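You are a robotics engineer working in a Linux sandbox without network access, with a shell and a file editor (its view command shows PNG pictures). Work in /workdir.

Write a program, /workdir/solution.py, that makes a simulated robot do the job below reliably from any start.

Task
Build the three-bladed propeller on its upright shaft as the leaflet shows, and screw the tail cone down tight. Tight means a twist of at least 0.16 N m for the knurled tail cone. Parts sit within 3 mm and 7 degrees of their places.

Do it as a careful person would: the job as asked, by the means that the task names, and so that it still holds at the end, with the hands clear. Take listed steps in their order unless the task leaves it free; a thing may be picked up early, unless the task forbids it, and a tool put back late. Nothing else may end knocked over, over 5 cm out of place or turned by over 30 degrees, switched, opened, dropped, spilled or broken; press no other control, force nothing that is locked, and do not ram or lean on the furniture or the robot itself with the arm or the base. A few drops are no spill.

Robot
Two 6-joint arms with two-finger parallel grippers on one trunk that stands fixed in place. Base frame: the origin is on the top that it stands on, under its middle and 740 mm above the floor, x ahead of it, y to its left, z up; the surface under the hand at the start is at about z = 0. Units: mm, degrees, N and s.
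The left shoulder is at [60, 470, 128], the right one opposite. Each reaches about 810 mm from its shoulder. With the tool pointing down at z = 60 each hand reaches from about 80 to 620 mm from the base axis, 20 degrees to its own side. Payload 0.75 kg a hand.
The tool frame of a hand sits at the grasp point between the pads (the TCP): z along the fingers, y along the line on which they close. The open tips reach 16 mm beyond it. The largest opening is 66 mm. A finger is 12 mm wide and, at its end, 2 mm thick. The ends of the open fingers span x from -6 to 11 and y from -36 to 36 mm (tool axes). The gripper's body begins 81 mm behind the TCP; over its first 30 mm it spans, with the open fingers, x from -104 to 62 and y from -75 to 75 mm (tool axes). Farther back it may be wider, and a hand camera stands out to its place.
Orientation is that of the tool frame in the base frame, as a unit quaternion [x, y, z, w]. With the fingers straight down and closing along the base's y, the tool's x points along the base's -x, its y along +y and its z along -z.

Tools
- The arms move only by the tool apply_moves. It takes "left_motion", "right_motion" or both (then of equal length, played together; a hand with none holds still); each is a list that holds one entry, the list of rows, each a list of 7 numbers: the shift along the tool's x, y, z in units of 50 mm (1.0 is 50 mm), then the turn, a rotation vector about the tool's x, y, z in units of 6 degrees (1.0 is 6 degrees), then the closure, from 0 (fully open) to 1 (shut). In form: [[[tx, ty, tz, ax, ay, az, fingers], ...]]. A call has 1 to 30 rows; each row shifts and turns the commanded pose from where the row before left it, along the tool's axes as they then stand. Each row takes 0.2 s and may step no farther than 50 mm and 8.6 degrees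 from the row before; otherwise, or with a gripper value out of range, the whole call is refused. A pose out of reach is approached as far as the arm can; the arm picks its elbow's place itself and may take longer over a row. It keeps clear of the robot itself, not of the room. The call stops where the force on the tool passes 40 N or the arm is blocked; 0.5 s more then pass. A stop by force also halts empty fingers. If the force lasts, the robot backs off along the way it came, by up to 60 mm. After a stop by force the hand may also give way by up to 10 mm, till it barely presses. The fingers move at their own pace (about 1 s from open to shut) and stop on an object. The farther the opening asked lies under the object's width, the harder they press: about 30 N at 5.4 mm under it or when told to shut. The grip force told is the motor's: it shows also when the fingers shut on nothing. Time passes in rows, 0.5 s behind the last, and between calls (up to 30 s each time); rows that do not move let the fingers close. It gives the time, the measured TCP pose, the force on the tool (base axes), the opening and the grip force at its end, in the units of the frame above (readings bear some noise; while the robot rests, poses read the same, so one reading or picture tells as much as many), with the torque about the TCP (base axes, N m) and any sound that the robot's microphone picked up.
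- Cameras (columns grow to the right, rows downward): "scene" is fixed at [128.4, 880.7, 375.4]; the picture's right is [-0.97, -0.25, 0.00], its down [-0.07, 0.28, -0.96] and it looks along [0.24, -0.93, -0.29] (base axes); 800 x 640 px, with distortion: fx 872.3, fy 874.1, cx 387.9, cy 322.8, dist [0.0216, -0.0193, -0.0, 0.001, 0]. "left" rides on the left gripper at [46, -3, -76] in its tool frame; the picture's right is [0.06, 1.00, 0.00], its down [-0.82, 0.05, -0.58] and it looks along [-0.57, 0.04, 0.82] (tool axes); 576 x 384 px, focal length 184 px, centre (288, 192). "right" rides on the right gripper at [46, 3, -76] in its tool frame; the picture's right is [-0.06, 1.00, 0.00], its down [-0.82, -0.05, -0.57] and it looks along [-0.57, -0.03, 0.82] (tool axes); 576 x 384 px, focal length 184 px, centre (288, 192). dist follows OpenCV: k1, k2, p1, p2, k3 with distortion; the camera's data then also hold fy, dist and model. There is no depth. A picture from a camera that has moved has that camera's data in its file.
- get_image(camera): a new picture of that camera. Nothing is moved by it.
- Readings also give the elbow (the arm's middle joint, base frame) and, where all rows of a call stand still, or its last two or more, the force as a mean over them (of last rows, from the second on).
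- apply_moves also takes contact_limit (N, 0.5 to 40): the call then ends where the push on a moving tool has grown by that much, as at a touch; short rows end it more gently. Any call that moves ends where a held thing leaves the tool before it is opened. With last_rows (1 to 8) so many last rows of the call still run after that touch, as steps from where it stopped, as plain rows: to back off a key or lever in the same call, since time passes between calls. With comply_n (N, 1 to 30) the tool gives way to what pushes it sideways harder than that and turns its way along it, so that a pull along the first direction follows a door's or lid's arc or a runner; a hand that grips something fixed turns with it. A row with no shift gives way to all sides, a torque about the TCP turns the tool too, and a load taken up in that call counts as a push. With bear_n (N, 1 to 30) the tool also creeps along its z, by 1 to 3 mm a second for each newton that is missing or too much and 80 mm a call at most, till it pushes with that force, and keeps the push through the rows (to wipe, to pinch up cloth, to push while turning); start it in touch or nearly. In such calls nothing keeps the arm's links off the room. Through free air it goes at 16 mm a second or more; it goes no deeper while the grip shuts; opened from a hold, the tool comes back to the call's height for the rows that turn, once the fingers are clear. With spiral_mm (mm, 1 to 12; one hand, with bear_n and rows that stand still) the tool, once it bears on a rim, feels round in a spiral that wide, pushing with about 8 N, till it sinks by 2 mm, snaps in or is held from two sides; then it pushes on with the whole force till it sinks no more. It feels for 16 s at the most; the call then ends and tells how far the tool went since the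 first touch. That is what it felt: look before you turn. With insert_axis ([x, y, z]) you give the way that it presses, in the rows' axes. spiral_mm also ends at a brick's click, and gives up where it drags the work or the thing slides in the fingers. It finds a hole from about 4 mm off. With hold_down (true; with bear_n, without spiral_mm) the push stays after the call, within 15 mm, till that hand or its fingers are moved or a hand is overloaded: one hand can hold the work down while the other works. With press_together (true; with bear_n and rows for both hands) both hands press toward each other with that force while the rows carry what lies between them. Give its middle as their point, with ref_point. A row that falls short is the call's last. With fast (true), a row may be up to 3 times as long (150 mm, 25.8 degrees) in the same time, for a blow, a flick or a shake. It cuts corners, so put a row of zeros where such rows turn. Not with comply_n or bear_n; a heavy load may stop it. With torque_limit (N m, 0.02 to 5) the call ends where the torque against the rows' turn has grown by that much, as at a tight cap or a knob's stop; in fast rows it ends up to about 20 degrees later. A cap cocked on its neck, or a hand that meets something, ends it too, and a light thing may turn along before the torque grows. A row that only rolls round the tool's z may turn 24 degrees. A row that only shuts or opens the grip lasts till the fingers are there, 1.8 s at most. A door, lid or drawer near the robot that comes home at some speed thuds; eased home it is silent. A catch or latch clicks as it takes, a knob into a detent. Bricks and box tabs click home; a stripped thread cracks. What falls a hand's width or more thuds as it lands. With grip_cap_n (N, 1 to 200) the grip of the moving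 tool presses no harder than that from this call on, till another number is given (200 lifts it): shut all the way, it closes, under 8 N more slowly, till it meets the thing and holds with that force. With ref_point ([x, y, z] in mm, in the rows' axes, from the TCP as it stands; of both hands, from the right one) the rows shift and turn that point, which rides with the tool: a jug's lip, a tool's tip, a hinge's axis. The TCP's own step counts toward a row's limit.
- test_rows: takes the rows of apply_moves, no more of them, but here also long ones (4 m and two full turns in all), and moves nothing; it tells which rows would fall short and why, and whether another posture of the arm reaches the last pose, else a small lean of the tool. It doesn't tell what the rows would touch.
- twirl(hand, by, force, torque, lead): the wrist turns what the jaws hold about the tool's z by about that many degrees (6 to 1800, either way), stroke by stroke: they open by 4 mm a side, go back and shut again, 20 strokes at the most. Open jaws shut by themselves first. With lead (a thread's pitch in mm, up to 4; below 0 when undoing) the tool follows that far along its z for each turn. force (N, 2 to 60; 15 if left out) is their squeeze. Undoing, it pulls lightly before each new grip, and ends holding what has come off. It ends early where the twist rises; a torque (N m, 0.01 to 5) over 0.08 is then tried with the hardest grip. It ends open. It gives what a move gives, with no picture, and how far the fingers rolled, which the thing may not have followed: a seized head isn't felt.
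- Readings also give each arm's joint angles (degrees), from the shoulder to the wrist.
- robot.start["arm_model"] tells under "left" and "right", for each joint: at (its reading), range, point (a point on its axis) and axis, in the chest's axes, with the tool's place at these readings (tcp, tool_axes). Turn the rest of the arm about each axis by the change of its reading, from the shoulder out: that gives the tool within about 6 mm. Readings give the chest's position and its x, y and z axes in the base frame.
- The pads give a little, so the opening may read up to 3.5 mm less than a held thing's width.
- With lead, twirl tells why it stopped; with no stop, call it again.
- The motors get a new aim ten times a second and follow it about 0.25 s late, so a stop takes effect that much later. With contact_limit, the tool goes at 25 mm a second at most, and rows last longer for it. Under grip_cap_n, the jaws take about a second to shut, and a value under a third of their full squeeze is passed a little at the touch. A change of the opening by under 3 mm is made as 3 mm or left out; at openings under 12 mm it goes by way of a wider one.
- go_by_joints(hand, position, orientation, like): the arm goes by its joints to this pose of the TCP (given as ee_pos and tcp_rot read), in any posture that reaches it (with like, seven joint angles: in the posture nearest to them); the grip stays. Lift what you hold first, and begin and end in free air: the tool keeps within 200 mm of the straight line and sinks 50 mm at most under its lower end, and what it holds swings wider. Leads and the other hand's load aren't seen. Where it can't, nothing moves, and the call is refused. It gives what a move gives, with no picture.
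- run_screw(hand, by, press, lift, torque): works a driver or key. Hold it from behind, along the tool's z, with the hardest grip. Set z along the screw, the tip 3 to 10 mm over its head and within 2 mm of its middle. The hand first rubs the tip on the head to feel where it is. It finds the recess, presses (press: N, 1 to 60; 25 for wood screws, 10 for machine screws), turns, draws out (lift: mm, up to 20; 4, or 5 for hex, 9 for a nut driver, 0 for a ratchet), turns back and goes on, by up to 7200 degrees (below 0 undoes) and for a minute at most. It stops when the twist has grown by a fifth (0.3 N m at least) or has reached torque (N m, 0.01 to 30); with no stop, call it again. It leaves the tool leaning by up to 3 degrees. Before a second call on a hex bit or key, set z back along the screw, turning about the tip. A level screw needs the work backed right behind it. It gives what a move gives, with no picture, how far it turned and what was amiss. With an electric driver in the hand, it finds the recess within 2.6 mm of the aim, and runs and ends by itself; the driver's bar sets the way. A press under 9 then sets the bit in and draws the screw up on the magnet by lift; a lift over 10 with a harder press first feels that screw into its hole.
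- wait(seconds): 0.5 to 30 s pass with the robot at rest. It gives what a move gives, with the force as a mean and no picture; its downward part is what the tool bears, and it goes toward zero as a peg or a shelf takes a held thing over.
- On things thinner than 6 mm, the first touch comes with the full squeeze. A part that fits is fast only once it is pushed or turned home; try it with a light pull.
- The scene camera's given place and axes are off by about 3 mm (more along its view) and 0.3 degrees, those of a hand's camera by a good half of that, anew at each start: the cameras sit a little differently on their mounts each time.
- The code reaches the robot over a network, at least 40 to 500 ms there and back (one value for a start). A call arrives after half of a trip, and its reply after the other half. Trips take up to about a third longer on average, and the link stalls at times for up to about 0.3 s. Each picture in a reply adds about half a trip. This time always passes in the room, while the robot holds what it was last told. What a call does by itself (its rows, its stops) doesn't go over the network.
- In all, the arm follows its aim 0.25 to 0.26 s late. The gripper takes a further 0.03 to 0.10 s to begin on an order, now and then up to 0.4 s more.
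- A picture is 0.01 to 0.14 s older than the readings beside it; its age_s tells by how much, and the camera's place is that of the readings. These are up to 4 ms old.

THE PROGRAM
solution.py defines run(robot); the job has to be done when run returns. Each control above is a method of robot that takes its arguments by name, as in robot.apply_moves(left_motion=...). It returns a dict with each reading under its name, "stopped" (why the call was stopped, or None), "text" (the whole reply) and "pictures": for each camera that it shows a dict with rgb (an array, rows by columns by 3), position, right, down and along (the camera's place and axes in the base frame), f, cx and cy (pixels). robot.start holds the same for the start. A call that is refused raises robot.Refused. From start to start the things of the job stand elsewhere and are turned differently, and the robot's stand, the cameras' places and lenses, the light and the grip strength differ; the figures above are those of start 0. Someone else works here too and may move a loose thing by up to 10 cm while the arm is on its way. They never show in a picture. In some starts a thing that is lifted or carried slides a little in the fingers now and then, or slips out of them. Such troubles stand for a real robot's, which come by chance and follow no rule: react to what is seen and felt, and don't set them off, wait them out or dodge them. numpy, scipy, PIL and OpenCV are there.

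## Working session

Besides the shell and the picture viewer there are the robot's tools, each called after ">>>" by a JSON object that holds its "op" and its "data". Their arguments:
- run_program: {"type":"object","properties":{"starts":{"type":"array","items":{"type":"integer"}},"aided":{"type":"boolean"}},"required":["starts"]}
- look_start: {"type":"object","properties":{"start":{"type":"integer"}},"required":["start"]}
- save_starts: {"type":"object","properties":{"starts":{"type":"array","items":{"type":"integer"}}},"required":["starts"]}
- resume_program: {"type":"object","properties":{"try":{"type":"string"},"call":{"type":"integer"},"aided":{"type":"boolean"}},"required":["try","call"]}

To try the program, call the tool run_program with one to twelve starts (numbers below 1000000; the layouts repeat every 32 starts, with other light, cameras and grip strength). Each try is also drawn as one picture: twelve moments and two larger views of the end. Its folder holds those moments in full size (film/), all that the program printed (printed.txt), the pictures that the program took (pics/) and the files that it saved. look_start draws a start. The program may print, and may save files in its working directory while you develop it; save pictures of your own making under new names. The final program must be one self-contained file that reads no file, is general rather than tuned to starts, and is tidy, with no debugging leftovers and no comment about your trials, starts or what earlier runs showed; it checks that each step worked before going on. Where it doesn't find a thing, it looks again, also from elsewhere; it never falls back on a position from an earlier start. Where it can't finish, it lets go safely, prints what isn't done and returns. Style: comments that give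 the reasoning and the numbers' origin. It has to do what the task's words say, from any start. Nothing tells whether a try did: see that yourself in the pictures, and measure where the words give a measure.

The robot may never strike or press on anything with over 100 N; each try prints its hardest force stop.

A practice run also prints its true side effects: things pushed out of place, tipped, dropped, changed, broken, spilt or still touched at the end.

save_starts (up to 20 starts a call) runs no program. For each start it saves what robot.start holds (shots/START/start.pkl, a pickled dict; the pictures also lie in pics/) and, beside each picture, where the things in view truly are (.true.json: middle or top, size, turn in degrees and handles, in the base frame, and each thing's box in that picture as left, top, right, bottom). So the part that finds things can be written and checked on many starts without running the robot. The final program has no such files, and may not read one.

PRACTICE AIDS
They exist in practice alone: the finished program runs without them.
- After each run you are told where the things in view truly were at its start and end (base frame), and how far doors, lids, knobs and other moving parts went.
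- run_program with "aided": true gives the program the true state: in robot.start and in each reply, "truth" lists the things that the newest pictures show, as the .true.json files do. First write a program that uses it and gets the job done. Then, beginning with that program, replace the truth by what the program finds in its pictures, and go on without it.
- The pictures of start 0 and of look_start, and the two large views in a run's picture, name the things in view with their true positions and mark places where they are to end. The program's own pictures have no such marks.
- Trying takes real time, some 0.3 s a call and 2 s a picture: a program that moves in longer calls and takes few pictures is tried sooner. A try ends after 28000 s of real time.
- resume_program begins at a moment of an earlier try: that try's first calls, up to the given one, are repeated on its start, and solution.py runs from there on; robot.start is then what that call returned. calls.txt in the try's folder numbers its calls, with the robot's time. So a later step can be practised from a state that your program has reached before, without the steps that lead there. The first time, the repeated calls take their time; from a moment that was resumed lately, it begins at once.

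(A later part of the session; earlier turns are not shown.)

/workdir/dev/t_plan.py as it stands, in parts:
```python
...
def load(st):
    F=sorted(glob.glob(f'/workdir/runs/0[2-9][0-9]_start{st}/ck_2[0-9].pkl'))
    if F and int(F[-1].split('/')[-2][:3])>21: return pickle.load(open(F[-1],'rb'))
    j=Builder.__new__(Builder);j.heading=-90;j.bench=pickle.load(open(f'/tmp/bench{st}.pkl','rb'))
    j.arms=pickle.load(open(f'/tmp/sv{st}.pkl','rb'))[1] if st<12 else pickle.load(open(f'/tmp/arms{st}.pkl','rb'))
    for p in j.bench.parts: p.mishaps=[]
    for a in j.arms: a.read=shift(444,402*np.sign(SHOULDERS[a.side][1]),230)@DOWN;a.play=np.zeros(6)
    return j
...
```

```bash
cd /workdir && cat src/f_work.py src/g_build.py
```

```text
# ------------------------------------------------------------ taking and leaving parts

class Handler(Scout):
    """Picks parts up and sets them down."""

    def pick(self, planner, plan):
        """Takes a loose part, in the way that is best after a closer look."""
        arm, part, kind = plan.arm, plan.part, plan.part.kind
        self.make_way(arm)
        arm.grip(WIDEST)
        views = self.look_around(arm, plan.pose @ plan.grip @ shift(z=-BACK_OFF),
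                                 3 if kind in ('toothed half', 'cone') else 1)
        self.sight(part, views)
        plan = planner.pick([arm])
        if not np.isfinite(plan.cost):
            return False  # as it truly lies, it is one for the other arm
        part.pose = plan.pose
        part.mishaps.append((arm, plan.grip, 2))  # till the part is seen to come along
        spare = opening(self.bench, kind, part.pose @ plan.grip, self.bench.obstacles([part]))[1]
        arm.grip(GRIPS[kind].half + spare)
        self.go(arm, part.pose @ plan.grip @ shift(z=-24))
        for close in (False, True, True):
            views.insert(0, self.look(arm))
            part.pose, _ = refine(views, kind, part.pose, spread(1, 1, .5, 1, 1, 2),
                                  (2, 1.3, 1, .7))
            pose, share = refine(views[:1], kind, part.pose, spread(.5, .5, .5, 1, 1, 1),
                                 (1.5, 1, .7))
            if merit(views[:1], kind, pose, share, self.bench.let_down) < CONVINCING[kind] - .1:
                raise Trouble(f'the {kind} has moved')
            goal = part.pose @ plan.grip
            miss = carry(invert(goal) @ arm.pose, (0, 0, TIP)) - (0, 0, TIP)
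            if (abs(miss) < (1.3, 2, 1.3)).all():
                break
            if not close and spare < SPARE:
                arm.settle(goal @ shift(z=-14), across=1, height=3)
            if not close:
                arm.line(goal @ shift(z=-1.5), 5)
            arm.settle(goal, across=1, height=1, rounds=5)
        self.take_hold(arm, part)
        arm.line(shift(z=30) @ arm.pose, 6)
        self.gauge(arm)
        part.anchor = part.in_hand
        part.mishaps.clear()
        return True

    @staticmethod
    def take_hold(arm, part):
        """Shuts the fingers, which centres the part between them."""
        ways, held = GRIPS[part.kind], invert(arm.pose) @ part.pose
        arm.grip(0)
        if abs(arm.half - ways.half) > 2.5:
            raise Trouble(f'the fingers missed the {part.kind}')
        part.in_hand = part.anchor = shift(y=-carry(held, ways.point)[1]) @ held
        arm.load = part

    @staticmethod
    def let_go(arm, spare=SPARE):
        part = arm.load
        arm.ease()
        part.pose = arm.pose @ part.in_hand
        part.in_hand = arm.load = None
        arm.grip(GRIPS[part.kind].half + spare)

    def rise(self, arm):
        """Goes up till the hand and its load are over all that stands near."""
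        low = carry(arm.pose, [(0, 0, TIP)])
        if arm.load is not None:
            low = np.vstack([low, carry(arm.pose @ arm.load.in_hand, arm.load.shape.hull)])
        points = self.bench.obstacles()
        top = points[length((points - low[0])[:, :2]) < 70, 2].max(initial=BLOCK_TOP)
        # The arm ends up to 10 mm short when it lifts.
        lift = min(top, 160) + 20 - low[:, 2].min()
        if lift > 5:
            arm.lift(lift)

    def set_down(self, arm, rest):
        """Lowers the held part till it touches, and leaves it there."""
        part = arm.load
        for rise in (35, 0):
            costs, places = rate_rest(self.bench, arm, part, rest, invert(part.in_hand)[None])
            if not np.isfinite(costs[0]):
                raise Trouble(f'no way to set the {part.kind} down')
            goal = self.bench.let_down(part.kind, places[0]) @ invert(part.in_hand)
            if rise:
                self.go(arm, shift(z=rise) @ goal)
                self.gauge(arm)
        self.release_at(arm, goal)
        part.pose = shift(*(part.middle - carry(rest, part.shape.middle)) * (1, 1, 0)) @ rest

    def release_at(self, arm, goal):
        arm.line(shift(z=4) @ goal, 6)
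        arm.line(shift(z=-2) @ goal, 2, free=False)
        self.let_go(arm)
        self.rise(arm)
        arm.grip(WIDEST)

    def put_aside(self, arm):
        """Sets the held part down at a free spot, however askew it hangs in the fingers."""
        part = arm.load
        hands = np.array([turn(2, heading) @ turn(1, lean) @ DOWN
                          for heading in range(0, 360, 30) for lean in range(-60, 61, 20)])
        rests = np.array(resting_places(self.bench, part, hands @ part.in_hand))
        goals = rests @ invert(part.in_hand)
        # The fingertips may reach lower than the part does.
        goals[:, 2, 3] += np.maximum(3 - self.bench.headroom(goals, WIDEST), 0)
        costs = (self.rate_lookouts(arm, shift(z=35) @ goals) + (goals - rests @ invert(part.in_hand))[:, 2, 3] / 3
                 + self.bench.strain(arm.side, arm.joints_at(goals))
                 + angle_between(rests[:, :3, 2], UP) / 15)
        self.go(arm, shift(z=35) @ goals[costs.argmin()])
        self.release_at(arm, goals[costs.argmin()])

    def withdraw(self, arm):
        """Frees a hand from a step that failed."""
        part = arm.load
        arm.ease()
        if part is not None and (part.fitted or arm.half < 1.5):
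            part.in_hand = arm.load = None
        if arm.load is None:
            arm.grip(max(arm.half, WIDEST * (1 - arm.closure)) + SPARE * (arm.closure == 1))
        self.rise(arm)
        if arm.load is not None:
            self.put_aside(arm)


# -------------------------------------------------------------------------- assembling

SEAT_HEIGHTS = {'bearing': 38, 'washer': 66, 'dowelled half': 70, 'vane': 84.8,
                'toothed half': 82, 'cone': 103}
MOUTHS = {'vane': -6.8, 'toothed half': 10}  # where a bore begins, if not at the origin
DOWEL_TOP = 89.4
SHAFT_STEP = 99  # where the thread ends and the shaft widens
HUB = ('dowelled half', 'vane', 'toothed half')
HEADING = -90  # the leaflet's view from above has one blade along the board, to the right
ON_STACK = .42  # of its edges, a part on the stack shows over 0.55, an absent one 0.25
STROKE = 150  # the wrist rolls this far to either side
PITCH = 1.25  # of the cone's thread
TWIST = .22  # N m: the 0.16 asked, and a third more for what rubs


def entry(kind):
    """How high over its seat a part is when its bore meets the shaft's or dowel's end."""
    top = DOWEL_TOP if kind == 'vane' else SHAFT_TOP
    return top - SEAT_HEIGHTS[kind] - MOUTHS.get(kind, 0)


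def heading_of(pose):
    return np.arctan2(pose[1, 0], pose[0, 0]) / DEG


def within_third(angle):
    """The hub looks the same after a third of a turn."""
    return (angle + 60) % 120 - 60


class Builder(Handler):
    """Puts the parts on the shaft and checks how they sit."""

    def __init__(self, robot):
        super().__init__(robot)
        self.heading = HEADING  # of the hub, which turns freely till the cone is tight

    def about_shaft(self, angle):
        return self.bench.board @ turn(2, angle) @ invert(self.bench.board)

    def seats(self, kind, taken=None):
        """The poses in which the next part of this kind may go on the shaft."""
        seat = self.bench.board @ shift(z=SEAT_HEIGHTS[kind]) @ turn(2, self.heading)
        if kind != 'vane':
            return [seat]
        taken = [p for p in self.bench.stack if p.kind == kind] if taken is None else taken
        return [s for s in seat @ THIRDS @ shift(DOWEL_CIRCLE)
                if all(length((s - p.pose)[:2, 3]) > 10 for p in taken)]

    def look_at_stack(self, count):
        return self.look_at(carry(self.bench.board, (0, 0, SHAFT_TOP - 10)), count)

    def follow_hub(self, views, spins=(0,)):
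        """Measures how far the hub has turned, trying from each of the spins; returns that."""
        hub = [p for p in self.bench.stack if p.kind in HUB and p.in_hand is None]
        if not hub:
            return 0
        held = [(arm.load.shape, arm.pose @ arm.load.in_hand) for arm in self.arms if arm.load]
        about = carry(self.bench.board, (0, 0, SEAT_HEIGHTS['vane']))

        def fitted(spin, views, blurs, hiding):
            shapes = [(p.shape, self.about_shaft(spin) @ p.pose) for p in hub]
            targets = [Target(view, *own, None, held + [s for s in shapes if hiding and s is not own])
                       for view in views for own in shapes]
            step, share, _ = fit(targets, about, spread(.3, .3, .5, .3, .3, 3), blurs)
            return share, spin + step[5]

        spin = max(fitted(spin, views[:1], (4, 2.5, 1.5), False) for spin in spins)[1]
        spin = fitted(spin, views, (2, 1.3, 1), True)[1]
        self.heading += spin
        for part in hub:
            part.pose = self.about_shaft(spin) @ part.pose
        return spin

    def find_on_stack(self, views, kind, seat):
        """The share of edges and the pose of the best fit of a part at or over this seat."""
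        others = [(STEELWORK, self.bench.board)] + [
            (p.shape, p.pose) for p in self.bench.stack if p.kind != kind]

        def fitted(height, spin):
            return refine(views, kind, shift(z=height) @ seat @ turn(2, spin),
                          spread(.4, .4, 2, 3, 3, 5), (2.5, 1.5, 1, .7), others)[::-1]

        share, pose = fitted(0, 0)
        if share < .75:
            share, pose = max((fitted(h, 0) for h in np.arange(0, entry(kind), 4)),
                              key=lambda result: result[0])
        # A toothed half that is down has the heading of the hub.
        if kind == 'dowelled half' or kind == 'toothed half' and gap(seat, pose)[2] > 5:
            share, pose = max((fitted(gap(seat, pose)[2], spin) for spin in range(-60, 60, 10)),
                              key=lambda result: result[0])
        return share, pose

    def check_stack(self, views, kind):
        """Lists the parts of this kind that are truly on the stack, and whether they are home."""
        self.follow_hub(views, range(-60, 60, 6))
        self.bench.parts = [p for p in self.bench.parts if not (p.fitted and p.kind == kind)]
        for seat in self.seats(kind):
            share, pose = self.find_on_stack(views, kind, seat)
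            if share > ON_STACK:
                part = Part(kind, pose, share)
                part.fitted = True
                # A vane droops by 6 degrees till the toothed half clamps it.
                tilt = angle_between(pose[:3, 2], UP) - 5 * (kind == 'vane')
                part.home = gap(seat, pose)[2] < 3 and tilt < 6 and kind != 'cone'
                if kind == 'dowelled half':
                    self.heading = heading_of(pose)
                if kind == 'toothed half':
                    part.home &= abs(within_third(self.heading - HEADING)) < 3.5
                self.bench.parts.append(part)

    def choose_seat(self, arm):
        part = arm.load
        costs, places = rate_seats(self.bench, arm, part, self.seats(part.kind),
                                   invert(part.in_hand)[None])
        if not np.isfinite(costs[0]):
            raise Trouble(f'the {part.kind} sits too much askew in the fingers')
        return places[0]

    @staticmethod
    def miss(arm, seat):
        """The step from the seat to the held part, at the mouth of its bore."""
        return gap(seat, arm.pose @ arm.load.in_hand, (0, 0, MOUTHS.get(arm.load.kind, 0)))

    def line_up(self, arm, seat, height):
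        """Holds the part this high over its seat; returns the seat as it now stands."""
        part = arm.load
        mouth = (0, 0, MOUTHS.get(part.kind, 0))
        for _ in range(4):
            arm.settle(shift(z=height) @ seat @ invert(part.in_hand),
                       carry(part.in_hand, mouth), height=2)
            view = self.gauge(arm)
            if part.kind in HUB:
                seat = self.about_shaft(self.follow_hub([view])) @ seat
            miss = self.miss(arm, seat)
            if length(miss[:2]) < .8 and length(miss[3:5]) < 2.5:
                break
        return seat

    def start_on(self, arm):
        """Gets the held part's bore over the end of the shaft or dowel; returns its seat."""
        part = arm.load
        top = entry(part.kind)
        # The cone slips on by only 4 mm before its thread begins.
        entered = top - (2 if part.kind == 'cone' else 4)
        for attempt in range(4):
            for _ in range(3):  # on the way the part may shift, and another seat be better
                seat = self.choose_seat(arm)
                over = shift(z=SHAFT_TOP + 20 - seat[2, 3]) @ seat @ invert(part.in_hand)
                step = gap(arm.pose, over)
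                if length(step[:2]) < 12 and length(step[3:]) < 20:
                    break
                self.rise(arm)
                self.go(arm, over)
                self.gauge(arm)
            arm.line(shift(z=top + 8) @ seat @ invert(part.in_hand), 5)
            seat = self.line_up(arm, seat, top + 5.5)
            for _ in range(6):
                arm.sink(.5)
                if self.miss(arm, seat)[2] < entered - 1:
                    break
            if attempt and self.miss(arm, seat)[2] > entered:
                arm.feel_for_hole()
            self.gauge(arm)
            miss = self.miss(arm, seat)
            if miss[2] < entered and length(miss[:2]) < 2.2:
                part.fitted, part.pose = True, seat
                return seat
            arm.ease()
            arm.lift(max(top + 12 - miss[2], 8))
        raise Trouble(f'the {part.kind} does not go on')

    def lower(self, arm, seat, height):
        """Aims the held part 4 mm under this height over its seat, which is as hard as it
        can be pushed without sliding in the fingers. Returns whether it got there."""
        arm.line(shift(z=height - 4) @ seat @ invert(arm.load.in_hand), 3, free=False)
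        for _ in range(2):
            if self.miss(arm, seat)[2] > height + 2:
                arm.wiggle()
                arm.sink(.4)
        self.gauge(arm)
        return self.miss(arm, seat)[2] < height + 3

    def mesh_teeth(self, arm, seat):
        """Lowers the toothed half till its teeth, 10 mm long, are between the roots. The
        hub would turn along under it, so it is lifted to try a little to either side."""
        for offset in (0, 1.5, -1.5, 3, -3, 5, -5):
            if self.lower(arm, seat @ turn(2, offset), 2):
                return seat @ turn(2, offset)
            arm.line(shift(z=14) @ seat @ invert(arm.load.in_hand), 3, free=False)
            seat = self.about_shaft(self.follow_hub([self.gauge(arm)], (0, -6, 6))) @ seat
        return seat

    def push_home(self, arm, seat):
        """Slides the held part down to its seat. If it stays caught at the shaft's step,
        that is because the hand leans on it; it slips down when the fingers open."""
        part = arm.load
        step = SHAFT_STEP - seat[2, 3]
        if part.kind == 'toothed half':
            seat = self.mesh_teeth(arm, seat)
        if (part.kind in ('vane', 'toothed half') or self.miss(arm, seat)[2] < step - 4
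                or self.lower(arm, seat, step - 5)):
            self.lower(arm, seat, 0)
        if part.kind == 'toothed half' and self.miss(arm, seat)[2] < 5:
            for _ in range(3):  # the teeth now carry the whole hub round
                self.follow_hub([self.look(arm)], (0, -6, 6, -12, 12))
                error = within_third(HEADING - self.heading)
                if abs(error) < 1.5:
                    break
                arm.line(self.about_shaft(error) @ arm.pose, free=False)
        self.let_go(arm, 3.5 if part.kind == 'toothed half' else SPARE)

    def retake(self, part):
        """Brings an open hand round a part on the stack; returns the arm and the seat."""
        kind, ways = part.kind, GRIPS[part.kind]
        costs, places = zip(*(rate_seats(self.bench, arm, part, [part.pose]) for arm in self.arms))
        costs = np.array(costs) + ways.costs
        which, grip = np.unravel_index(costs.argmin(), costs.shape)
        if not np.isfinite(costs.min()):
            raise Trouble(f'no way to get at the {kind} on the shaft')
        arm, part.pose = self.arms[which], places[which][grip]
        goal = part.pose @ ways.poses[grip]
        self.make_way(arm)
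        arm.grip(ways.half + (3.5 if kind == 'toothed half' else SPARE))
        for pose in (shift(z=SHAFT_TOP + 55 - goal[2, 3]) @ goal, shift(z=20) @ goal, goal):
            arm.line(pose, 5) if pose[2, 3] < SHAFT_TOP + 54 else self.go(arm, pose)
            self.look(arm)
        arm.settle(goal, across=1, height=1, rounds=5)
        seats = np.concatenate([s @ ways.symmetries for s in self.seats(kind, ())])
        return arm, min(seats, key=lambda seat: length(gap(seat, part.pose)))

    def find_cone(self, arm, part):
        """The height of the cone over its seat, seen from the open hand around it."""
        seat = self.seats('cone')[0]
        view = self.look(arm)
        part.pose, part.score = refine([view], 'cone', shift(z=gap(seat, part.pose)[2]) @ seat,
                                       spread(.3, .3, 3, .5, .5, .1))
        if part.score < .35:
            raise Trouble('the cone is not on the shaft')
        return gap(seat, part.pose)[2]

    def screw(self, arm, part):
        """Turns the cone down, stroke by stroke, till a fresh grip can't turn it any more."""
        half, seat = GRIPS['cone'].half, self.seats('cone')[0]

        def around(height):
            """Upright round the knurled band, the fingertips 3 mm over its lower edge."""
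            return (self.bench.board @ shift(z=SEAT_HEIGHTS['cone'] + height + 3 + TIP)
                    @ turn(2, heading_of(arm.pose @ DOWN)) @ DOWN)

        arm.settle(around(gap(seat, part.pose)[2]), across=1.5)
        stopped, binds = False, 0
        for stroke in range(24):  # eight would do
            arm.roll(-STROKE)
            height = self.find_cone(arm, part)
            arm.settle(around(height), across=.9, height=1.2, rounds=4)
            self.take_hold(arm, part)
            if height > entry('cone') - 6:  # a light push, till the thread has caught
                arm.sink(min(.8 + .3 * stroke, 2))
            start = arm.joints[5]
            stopped = arm.roll(STROKE, 3 if stopped else 10, torque_limit=TWIST)
            turned = arm.joints[5] - start
            stuck = stopped and turned < 15
            if stuck and height > 3:  # the thread is crossed: back out a little
                binds += 1
                arm.roll(-STROKE - 15, 5)
            self.let_go(arm, 5)
            part.pose = shift(z=height - PITCH * turned / 360) @ seat
            if stuck and height <= 3:
                part.home = True
                return
            if binds > 3:
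                break
        raise Trouble('the cone does not come down')

    def advance(self, kind):
        """Takes one step toward having another part of this kind home."""
        part = next((p for p in self.bench.stack if p.kind == kind and not p.home), None)
        if part is not None:
            arm, seat = self.retake(part)
            if kind != 'cone':
                self.take_hold(arm, part)
        else:
            arm = self.fetch(kind)
            if arm is None:
                return
            part, seat = arm.load, self.start_on(arm)
            if kind == 'cone':
                self.let_go(arm, 5)
        count = len(self.bench.stack)
        if kind == 'cone':
            self.screw(arm, part)
        else:
            self.push_home(arm, seat)
            part.pose = seat
        self.rise(arm)
        views = self.look_at_stack(1)
        if kind == 'cone':
            self.follow_hub(views, (0, -6, 6))
        else:
            self.check_stack(views, kind)
        if len(self.bench.stack) < count:
            raise Trouble(f'a {kind} has come off the stack')

    def fetch(self, kind):
        """Picks up a loose part. Returns the arm if that can seat it; if not, the part is
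        set down in a better place or attitude."""
        planners = [Planner(self.bench, self.arms, part, self.seats(kind))
                    for part in self.bench.parts if part.kind == kind and not part.fitted]
        if not planners:
            raise Trouble(f'no {kind} is to be seen')
        plan, planner = min(((p.pick(self.arms), p) for p in planners), key=lambda p: p[0].cost)
        if not np.isfinite(plan.cost):  # from afar it may only have looked that way
            self.sight(plan.part, self.look_at(plan.part.middle, 3))
            plan = planner.pick(self.arms)
        if not np.isfinite(plan.cost):
            raise Trouble(f'no way to take the {kind}')
        if not self.pick(planner, plan):
            return None
        rest = planner.rest(plan.arm)
        if rest is None:
            return plan.arm
        self.set_down(plan.arm, rest)
        return None

    def recover(self, kind, number):
        """Frees the hands after a step has failed, and finds out how things stand."""
        for arm in self.arms:
            self.withdraw(arm)
        self.check_stack(self.look_at_stack(2), kind)
        if sum(p.kind == kind for p in self.bench.stack) < STOCK[kind]:
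            self.survey(number)

    def remaining(self):
        return [kind for kind, count in STOCK.items()
                if sum(p.kind == kind and p.home for p in self.bench.parts) < count]

    def build(self):
        """Works through the leaflet. A part gets ten tries, setting it down included."""
        tries, surveys = dict.fromkeys(STOCK, 0), dict.fromkeys(STOCK, 0)
        troubled = False
        while self.remaining():
            kind = self.remaining()[0]
            tries[kind] += 1
            if tries[kind] > 12 + 2 * STOCK[kind]:
                raise Trouble(f'too many tries for the {kind}')
            try:
                if troubled:
                    surveys[kind] += 1
                    self.recover(kind, surveys[kind] - 1)
                    troubled = False
                if kind in self.remaining():
                    self.advance(kind)
            except Trouble as trouble:
                print('Starting over on a part:', trouble)
                troubled = True

    def stand_clear(self):
        for arm in self.arms:
            try:
                self.withdraw(arm)
                self.park(arm)
            except Trouble as trouble:
                print(f'The {arm.side} hand is not clear:', trouble)


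def run(robot):
    builder = Builder(robot)
    try:
        builder.first_survey()
        builder.build()
        print('The propeller is built and its tail cone is tight.')
    except Trouble as trouble:
        print(f'Given up: {trouble}. Not done:', ', '.join(builder.remaining()))
    builder.stand_clear()
```

```bash
cd /workdir && cat dev/harness.py; cat dev/t_plan.py; cat dev/resume.txt; cat dev/vs.py dev/calls.py
```

```text
import sys,os,json,pickle,time,traceback,glob
os.environ['OMP_NUM_THREADS']=os.environ['OPENBLAS_NUM_THREADS']='1'
from rec import *
import prog,dbg
from dbg import *
cv2.setNumThreads(1)
prog.Job=Job=Builder
R=None;J=None;PICS=[];LOG=None
def log(*a):
    R.t=R.last.get('time_s',R.__dict__.get('tt',0));R.tt=R.t
    print(f"[{R.base+R.n} {R.t:.0f}s]",*a,file=LOG)
def checkpoint(j,tag=''):
    r=j.arms[0].robot
    for a in j.arms:a.robot=None
    pickle.dump(j,open(f'ck_{R.base+R.n}.pkl','wb'))
    for a in j.arms:a.robot=r
    log('CHECKPOINT',R.base+R.n,tag)
def shot(view,label,items=None,centre=None,h=70,z=3):
    j=J;arm=view.arm;tool=view.pose@invert(arm.mount)
    if items is None:
        items=[(s,j.bench.board,(255,0,255)) for s in (BOARD,BLOCK,STEELWORK,STANDS)]+[(p.shape,p.pose if p.in_hand is None else tool@p.in_hand,(0,255,255)) for p in j.bench.parts if p.in_hand is None or p is arm.load]
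    c=carry(tool,(3,0,24)) if centre is None else centre
    os.makedirs('v',exist_ok=True)
    cv2.imwrite(f'v/{view.n:04d}_{label}.jpg',lab(draw(view,items,z,(c,h)),f'{view.n} {label}')[...,::-1],[cv2.IMWRITE_JPEG_QUALITY,93])
def wrap(cls,name,after):
    f=getattr(cls,name);static=isinstance(cls.__dict__[name],staticmethod)
    def g(*a,**k):
        r=f(*a,**k);after(r,*a,**k);return r
    setattr(cls,name,staticmethod(g) if static else g)
def before(cls,name,fn):
    f=getattr(cls,name);static=isinstance(cls.__dict__[name],staticmethod)
    def g(*a,**k): fn(*a,**k);return f(*a,**k)
    setattr(cls,name,staticmethod(g) if static else g)
def aview(v,arm,p): v.arm=arm;v.n=R.base+R.n
wrap(Arm,'view',aview)
wrap(Arm,'locate',lambda r,arm,v,l:(not r or abs(arm.play).max()>.9) and log('locate',arm.side,r,'play',arm.play))
wrap(Scout,'look',lambda v,j,arm:shot(v,'look'))
wrap(Scout,'sight',lambda r,j,p,vs:(log('sight',p.kind,f'{p.score:.2f}',desc(p.pose)),[shot(v,'sight',centre=p.middle,h=50,z=4) for v in vs]))
wrap(Scout,'gauge',lambda v,j,arm:(log('gauge',f'{arm.load.score:.2f}',arm.load.in_hand[:3,3].round(1),rotvec((arm.load.in_hand@invert(getattr(arm.load,'first',arm.load.in_hand)))[:3,:3]).round(1)),shot(v,'gauge'),arm.load.__dict__.setdefault('first',arm.load.in_hand)))
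wrap(Scout,'take_stock',lambda r,j,vs:(log('stock board',j.bench.board[:2,3].round(),'leaflet',j.bench.leaflet),[log('   ',p.kind,f'{p.score:.2f}',desc(p.pose)) for p in j.bench.parts if not p.fitted]))
wrap(Handler,'let_go',lambda r,*a:[p.__dict__.pop('first',0) for p in J.bench.parts])
LAST=[None]
def amiss(r,arm,seat):
    if LAST[0]!=R.n: log('miss',r.round(1))
    LAST[0]=R.n
wrap(Builder,'miss',amiss)
wrap(Builder,'find_on_stack',lambda r,j,vs,kind,seat:log('on_stack',kind,f'{r[0]:.2f}',gap(seat,r[1]).round(1)))
wrap(Builder,'follow_hub',lambda r,j,*a:r and log(f'hub {r:.1f} -> {j.heading:.1f}'))
wrap(Builder,'find_cone',lambda r,j,arm,p:log(f'cone {r:.2f} score {p.score:.2f}',(p.pose-j.bench.board)[:2,3],'hand',(arm.pose-p.pose)[:3,3]))
wrap(Builder,'check_stack',lambda r,j,vs,kind:(log('stack',[(p.kind[:4],bool(p.home)) for p in j.bench.stack if p.kind==kind]),[shot(v,'stack',centre=j.bench.board[:3,3]+(0,0,80),h=70) for v in vs]))
def pdesc(p):
    T=p.pose@p.grip;return f"{p.part.kind} {p.arm.side} cost {p.cost:.1f} at {p.pose[:3,3].round()} lean {angle_between(T[:3,2],-UP):.0f} grip {angle_between(p.grip[:3,2],-UP):.0f}"
before(Handler,'set_down',lambda j,a,r:log('set_down',desc(r)))
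before(Handler,'put_aside',lambda j,a:log('PUT ASIDE'))
before(Handler,'pick',lambda j,_,p:log('=== PLAN',pdesc(p)))
wrap(Handler,'pick',lambda r,j,_,p:log('picked',r,r and f'lean {angle_between(p.arm.pose[:3,2],-UP):.0f} grip {angle_between(p.part.in_hand[:3,2],-UP):.0f}'))
before(Builder,'advance',lambda j,k:checkpoint(j,k))
before(Builder,'recover',lambda j,k,n:(log('RECOVER',k,n),checkpoint(j,'recover')))
before(Builder,'retake',lambda j,p:log('RETAKE',p.kind))
before(Builder,'start_on',lambda j,a:log('start_on'))
before(Arm,'feel_for_hole',lambda a:log('SPIRAL'))
wrap(Arm,'play_rows',lambda r,arm,*a,**k:(r or R.last.get('sound') or 'heard' in R.last['text'] or 'microphone' in R.last['text']) and log('STOP',r,[l for l in R.last['text'].split('\n') if 'sound' in l or 'heard' in l or 'microphone' in l]))
wrap(Arm,'roll',lambda r,arm,to,*a,**k:k and log('roll',r,f'{arm.joints[5]:.1f} twist {arm.twist:.3f} F',R.last[arm.side+'_wrist_force']))
wrap(Arm,'settle',lambda r,arm,goal,point=(0,0,16),*a,**k:r or log('settle',r,gap(arm.pose,goal,point).round(1)))
wrap(Arm,'grip',lambda r,arm,half:half==0 and log('grip',arm.side,half,'->',arm.half,R.last[arm.side+'_grasp_force']))
wrap(Scout,'travel',lambda r,j,arm,q,*a,**k:(abs(arm.joints-q).max()>2.5) and log('travel',arm.side,arm.joints-q))
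def tinit(self,*a): Exception.__init__(self,*a);log('TROUBLE',*a)
Trouble.__init__=tinit
def run(robot):
    global R,J,LOG
    R=Rec(robot);R.base=0;LOG=open('log.txt','w',buffering=1);t=time.time()
    import exp
    try:
        if 'scene' not in robot.start.get('pictures',{}):
            run_,n=open('/workdir/dev/resume.txt').read().split();R.base=int(n)
            J=pickle.load(open(f'/workdir/runs/{run_}/ck_{n}.pkl','rb'))
            for a in J.arms:a.robot=R
            for a in J.arms:
                if a.side+'_ee_pos' in robot.start: assert length(a.read[:3,3]-robot.start[a.side+'_ee_pos'])<8,('DIVERGED',a.read[:3,3],robot.start[a.side+'_ee_pos'])
        else: J=Builder(R);J.first_survey()
        exp.main(J,R)
    except Exception: traceback.print_exc(file=LOG);traceback.print_exc(limit=-2,file=sys.stdout)
    log('wall',time.time()-t,'robot',R.wall,'cpu',time.process_time())
from dbg import *
import pickle,time,sys
kinds=[a for a in sys.argv[1:] if not a[0].isdigit()]
def load(st):
    F=sorted(glob.glob(f'/workdir/runs/0[2-9][0-9]_start{st}/ck_2[0-9].pkl'))
    if F and int(F[-1].split('/')[-2][:3])>21: return pickle.load(open(F[-1],'rb'))
    j=Builder.__new__(Builder);j.heading=-90;j.bench=pickle.load(open(f'/tmp/bench{st}.pkl','rb'))
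    j.arms=pickle.load(open(f'/tmp/sv{st}.pkl','rb'))[1] if st<12 else pickle.load(open(f'/tmp/arms{st}.pkl','rb'))
    for p in j.bench.parts: p.mishaps=[]
    for a in j.arms: a.read=shift(444,402*np.sign(SHOULDERS[a.side][1]),230)@DOWN;a.play=np.zeros(6)
    return j
def one(st):
    j=load(st);b=j.bench;out=f'{st}: ';t=time.time()
    for kind in ('bearing','washer','dowelled half','vane','vane','vane','toothed half','cone'):
        seats=j.seats(kind);out+=f' | {kind[:1]}'
        for it in range(4):
            pl,P=min(((P.pick(j.arms),P) for P in (Planner(b,j.arms,p,seats) for p in b.parts if p.kind==kind and not p.fitted)),key=lambda p:p[0].cost)
            T=pl.pose@pl.grip;out+=f" {pl.arm.side[0]}{pl.cost:.0f}";p=pl.part
            if pl.cost>14: out+=f"(lean {angle_between(T[:3,2],-UP):.0f} g{angle_between(pl.grip[:3,2],-UP):.0f} {p.middle.round()} leaf {b.before_leaflet(p.middle):.0f})"
            if not np.isfinite(pl.cost): p.fitted=True;p.pose=seats[0];break
            p.in_hand=invert(pl.grip);rest=P.rest(pl.arm);p.in_hand=None
            if rest is None: p.pose=rate_seats(b,pl.arm,p,seats,pl.grip[None])[1][0];p.fitted=True;break
            p.pose=rest;out+='>'
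    return out+f' {time.time()-t:.0f}s'
if __name__=='__main__':
    from multiprocessing import Pool
    with Pool(2) as p:
        for o in p.imap(one,[int(a) for a in sys.argv[1:] if a.isdigit()] or [*range(25),29]): print(o,flush=True)
016_start3 419
import sys,glob,cv2
from sheet import sheet
run=sys.argv[1];a,b=(int(sys.argv[2]),int(sys.argv[3])) if len(sys.argv)>3 else (0,9999)
pat=sys.argv[4] if len(sys.argv)>4 else ''
F=[f for f in sorted(glob.glob(f'/workdir/runs/{run}/v/*{pat}*.jpg')) if a<=int(f.split('/')[-1][:4])<=b]
if not pat: F=[f for f in F if not('look' in f and any(g!=f and g.split('/')[-1][:4]==f.split('/')[-1][:4] and 'gauge' in g for g in F))]
print(len(F));sheet([cv2.imread(f)[...,::-1] for f in F[:16]],4,'/workdir/pics/v.png')
import sys,rec,numpy as np
np.set_printoptions(precision=1,suppress=True,linewidth=200)
run,a,b=sys.argv[1],int(sys.argv[2]),int(sys.argv[3]);base=int(sys.argv[4]) if len(sys.argv)>4 else 0
L=rec.load(run)
for n in range(a,b+1):
    name,k,r=L[n-base]
    if name=='get_image': print(n,'img');continue
    s='left' if 'left_motion' in k else 'right';rows=np.array(k[s+'_motion'][0])
    print(n,s[0],len(rows),'d',(rows[:,:6].sum(0)*[50,50,50,6,6,6]),'q',np.array(r[s+'_joint angles'])[[0,1,3,4,5,6]],'p',np.array(r[s+'_ee_pos']),'F',np.array(r[s+'_wrist_force']),'w',r[s+'_grip_width'],r['text'].split('time_s')[0][:150].strip())
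```

```bash
cd /workdir && ls runs | tail -30; ls shots 2>/dev/null | head -40; ls /tmp/*.pkl | head -80 | tr '\n' ' '; free -m; df -h /workdir | tail -1
```

```text
011_start0
012_start0
012_start10
012_start3
013_start3
014_start12
014_start13
014_start14
014_start15
014_start16
014_start17
014_start18
014_start19
014_start20
014_start21
014_start22
014_start23
015_start3
016_start3
017_start3
018_start3
019_start3
020_start3
021_start3
022_start0
022_start1
022_start24
022_start29
022_start4
022_start7
0
1
10
11
12
13
14
15
16
17
18
19
2
20
21
22
23
24
25
26
27
28
29
3
30
31
4
5
6
7
8
9
/tmp/arms12.pkl /tmp/arms13.pkl /tmp/arms14.pkl /tmp/arms15.pkl /tmp/arms16.pkl /tmp/arms17.pkl /tmp/arms18.pkl /tmp/arms19.pkl /tmp/arms20.pkl /tmp/arms21.pkl /tmp/arms22.pkl /tmp/arms23.pkl /tmp/bench0.pkl /tmp/bench1.pkl /tmp/bench10.pkl /tmp/bench11.pkl /tmp/bench12.pkl /tmp/bench13.pkl /tmp/bench14.pkl /tmp/bench15.pkl /tmp/bench16.pkl /tmp/bench17.pkl /tmp/bench18.pkl /tmp/bench19.pkl /tmp/bench2.pkl /tmp/bench20.pkl /tmp/bench21.pkl /tmp/bench22.pkl /tmp/bench23.pkl /tmp/bench3.pkl /tmp/bench4.pkl /tmp/bench5.pkl /tmp/bench6.pkl /tmp/bench7.pkl /tmp/bench8.pkl /tmp/bench9.pkl /tmp/cone3.pkl /tmp/sv0.pkl /tmp/sv1.pkl /tmp/sv10.pkl /tmp/sv11.pkl /tmp/sv2.pkl /tmp/sv3.pkl /tmp/sv4.pkl /tmp/sv5.pkl /tmp/sv6.pkl /tmp/sv7.pkl /tmp/sv8.pkl /tmp/sv9.pkl                total        used        free      shared  buff/cache   available
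Mem:            3984         332        3234          13         651        3651
Swap:              0           0           0
/dev/vda        252G  7.1G   75G   9% /
```

>>> {"op": "look_start", "data": {"start": 12}}

```text
time_s: 0.0
left_ee_pos: [329.6, 130.3, 232.4]
left_tcp_rot: [0.0, 1.0, 0.006, -0.004]
left_wrist_force: [0.0, -0.1, 0.8]
left_torque: [-0.02, 0.03, 0.01]
left_grip_width: 66.1
left_grasp_force: 0.2
left_joint angles: [51.6, 15.6, 0.0, 68.4, 0.0, 96.8, 51.5]
left_elbow: [146.1, 361.9, 401.0]
right_ee_pos: [329.0, -130.8, 267.4]
right_tcp_rot: [-0.001, 1.0, -0.003, -0.003]
right_wrist_force: [0.1, 0.2, 0.1]
right_torque: [0.01, -0.04, 0.02]
right_grip_width: 66.1
right_grasp_force: 0.1
right_joint angles: [51.6, 16.5, 0.0, 60.3, 0.0, 103.7, 51.4]
right_elbow: [149.2, -358.1, 398.9]
chest position: [0.0, -0.0, 128.1]
chest axes: [[1.0, 0.0004, 0.0], [-0.0004, 1.0, 0.0], [0.0, 0.0, 1.0]]
pictures: runs/023_start12/pics/000_scene.png, runs/023_start12/pics/000_right.png, runs/023_start12/pics/000_left.png
```

View /workdir/runs/023_start12/pics/000_scene.png

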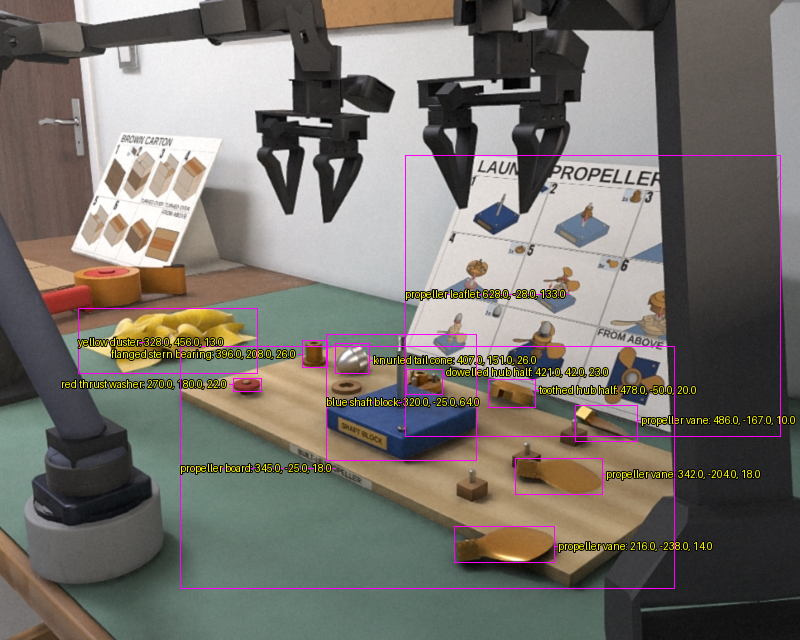

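```bash
cd /workdir && python3 - <<'E'
import json,glob
for st in (12,2,25,26,27,28,30,31):
    seen={}
    for f in glob.glob(f'shots/{st}/pics/*.true.json'):
        d=json.load(open(f))
        d=d if isinstance(d,list) else d.get('things',d)
        for t in d: seen[t['name']]=t
    print(st)
    for n,t in seen.items(): print('   ',n,{k:v for k,v in t.items() if k not in('name','box')})
    if st==2: break
E
```

```text
12
    flanged stern bearing {'centre': [396.0, 208.0, 26.0], 'size': [32.0, 32.0, 28.0], 'yaw': -147.0, 'tilt': 0, 'foot_top_z': [12.0, 40.0]}
    red thrust washer {'centre': [270.0, 180.0, 22.0], 'size': [32.0, 32.0, 4.0], 'yaw': -90.0, 'tilt': 0, 'foot_top_z': [20.0, 24.0]}
    dowelled hub half {'centre': [421.0, 42.0, 23.0], 'size': [52.0, 52.0, 22.0], 'yaw': 76.0, 'tilt': 0, 'foot_top_z': [12.0, 34.0]}
    propeller vane {'centre': [486.0, -167.0, 10.0], 'size': [76.0, 46.0, 24.0], 'yaw': -106.0, 'tilt': 49, 'foot_top_z': [-16.0, 36.0]}
    toothed hub half {'centre': [478.0, -50.0, 20.0], 'size': [52.0, 52.0, 20.0], 'yaw': -162.0, 'tilt': 24, 'foot_top_z': [-3.0, 42.0]}
    knurled tail cone {'centre': [407.0, 151.0, 26.0], 'size': [32.0, 32.0, 38.0], 'yaw': -166.0, 'tilt': 107, 'foot_top_z': [2.0, 49.0]}
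    blue shaft block {'centre': [320.0, -25.0, 64.0], 'size': [112.0, 112.0, 103.0], 'yaw': -90.0, 'tilt': 0, 'foot_top_z': [12.0, 115.0]}
    propeller board {'centre': [345.0, -25.0, 18.0], 'size': [540.0, 250.0, 36.0], 'yaw': -90.0, 'tilt': 0, 'foot_top_z': [0.0, 36.0]}
    propeller leaflet {'centre': [628.0, -28.0, 133.0], 'size': [420.0, 193.0, 265.0], 'yaw': -90.0, 'tilt': 0, 'foot_top_z': [0.0, 265.0]}
    yellow duster {'centre': [328.0, 456.0, 13.0], 'corners': [[228.0, 540.0, 1.0], [216.0, 380.0, 1.0], [433.0, 386.0, 1.0], [429.0, 541.0, 1.0]], 'top_z': 46.0, 'own_corners': [[216.0, 380.0, 1.0], [433.0, 386.0, 1.0], [429.0, 541.0, 1.0], [228.0, 540.0, 1.0]], 'lies_open': 0.4}
2
    flanged stern bearing {'centre': [162.0, 211.0, 19.0], 'size': [32.0, 32.0, 28.0], 'yaw': 43.0, 'tilt': 24, 'foot_top_z': [-1.0, 40.0]}
    red thrust washer {'centre': [220.0, 130.0, 22.0], 'size': [32.0, 32.0, 4.0], 'yaw': -90.0, 'tilt': 0, 'foot_top_z': [20.0, 24.0]}
    dowelled hub half {'centre': [315.0, 126.0, 23.0], 'size': [52.0, 52.0, 22.0], 'yaw': 71.0, 'tilt': 0, 'foot_top_z': [12.0, 34.0]}
    propeller vane {'centre': [407.0, -185.0, 17.0], 'size': [76.0, 46.0, 24.0], 'yaw': -6.0, 'tilt': 27, 'foot_top_z': [-11.0, 45.0]}
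    toothed hub half {'centre': [405.0, 39.0, 22.0], 'size': [52.0, 52.0, 20.0], 'yaw': -65.0, 'tilt': 0, 'foot_top_z': [12.0, 32.0]}
    knurled tail cone {'centre': [448.0, -154.0, 14.0], 'size': [32.0, 32.0, 38.0], 'yaw': -25.0, 'tilt': 110, 'foot_top_z': [-14.0, 41.0]}
    blue shaft block {'centre': [270.0, -75.0, 64.0], 'size': [112.0, 112.0, 103.0], 'yaw': -90.0, 'tilt': 0, 'foot_top_z': [12.0, 115.0]}
    propeller board {'centre': [295.0, -75.0, 18.0], 'size': [540.0, 250.0, 36.0], 'yaw': -90.0, 'tilt': 0, 'foot_top_z': [0.0, 36.0]}
    yellow duster {'centre': [278.0, 406.0, 13.0], 'corners': [[178.0, 490.0, 1.0], [166.0, 330.0, 1.0], [383.0, 336.0, 1.0], [379.0, 491.0, 1.0]], 'top_z': 46.0, 'own_corners': [[166.0, 330.0, 1.0], [383.0, 336.0, 1.0], [379.0, 491.0, 1.0], [178.0, 490.0, 1.0]], 'lies_open': 0.4}
    propeller leaflet {'centre': [573.0, -55.0, 133.0], 'size': [420.0, 193.0, 265.0], 'yaw': -92.0, 'tilt': 0, 'foot_top_z': [0.0, 265.0]}
```

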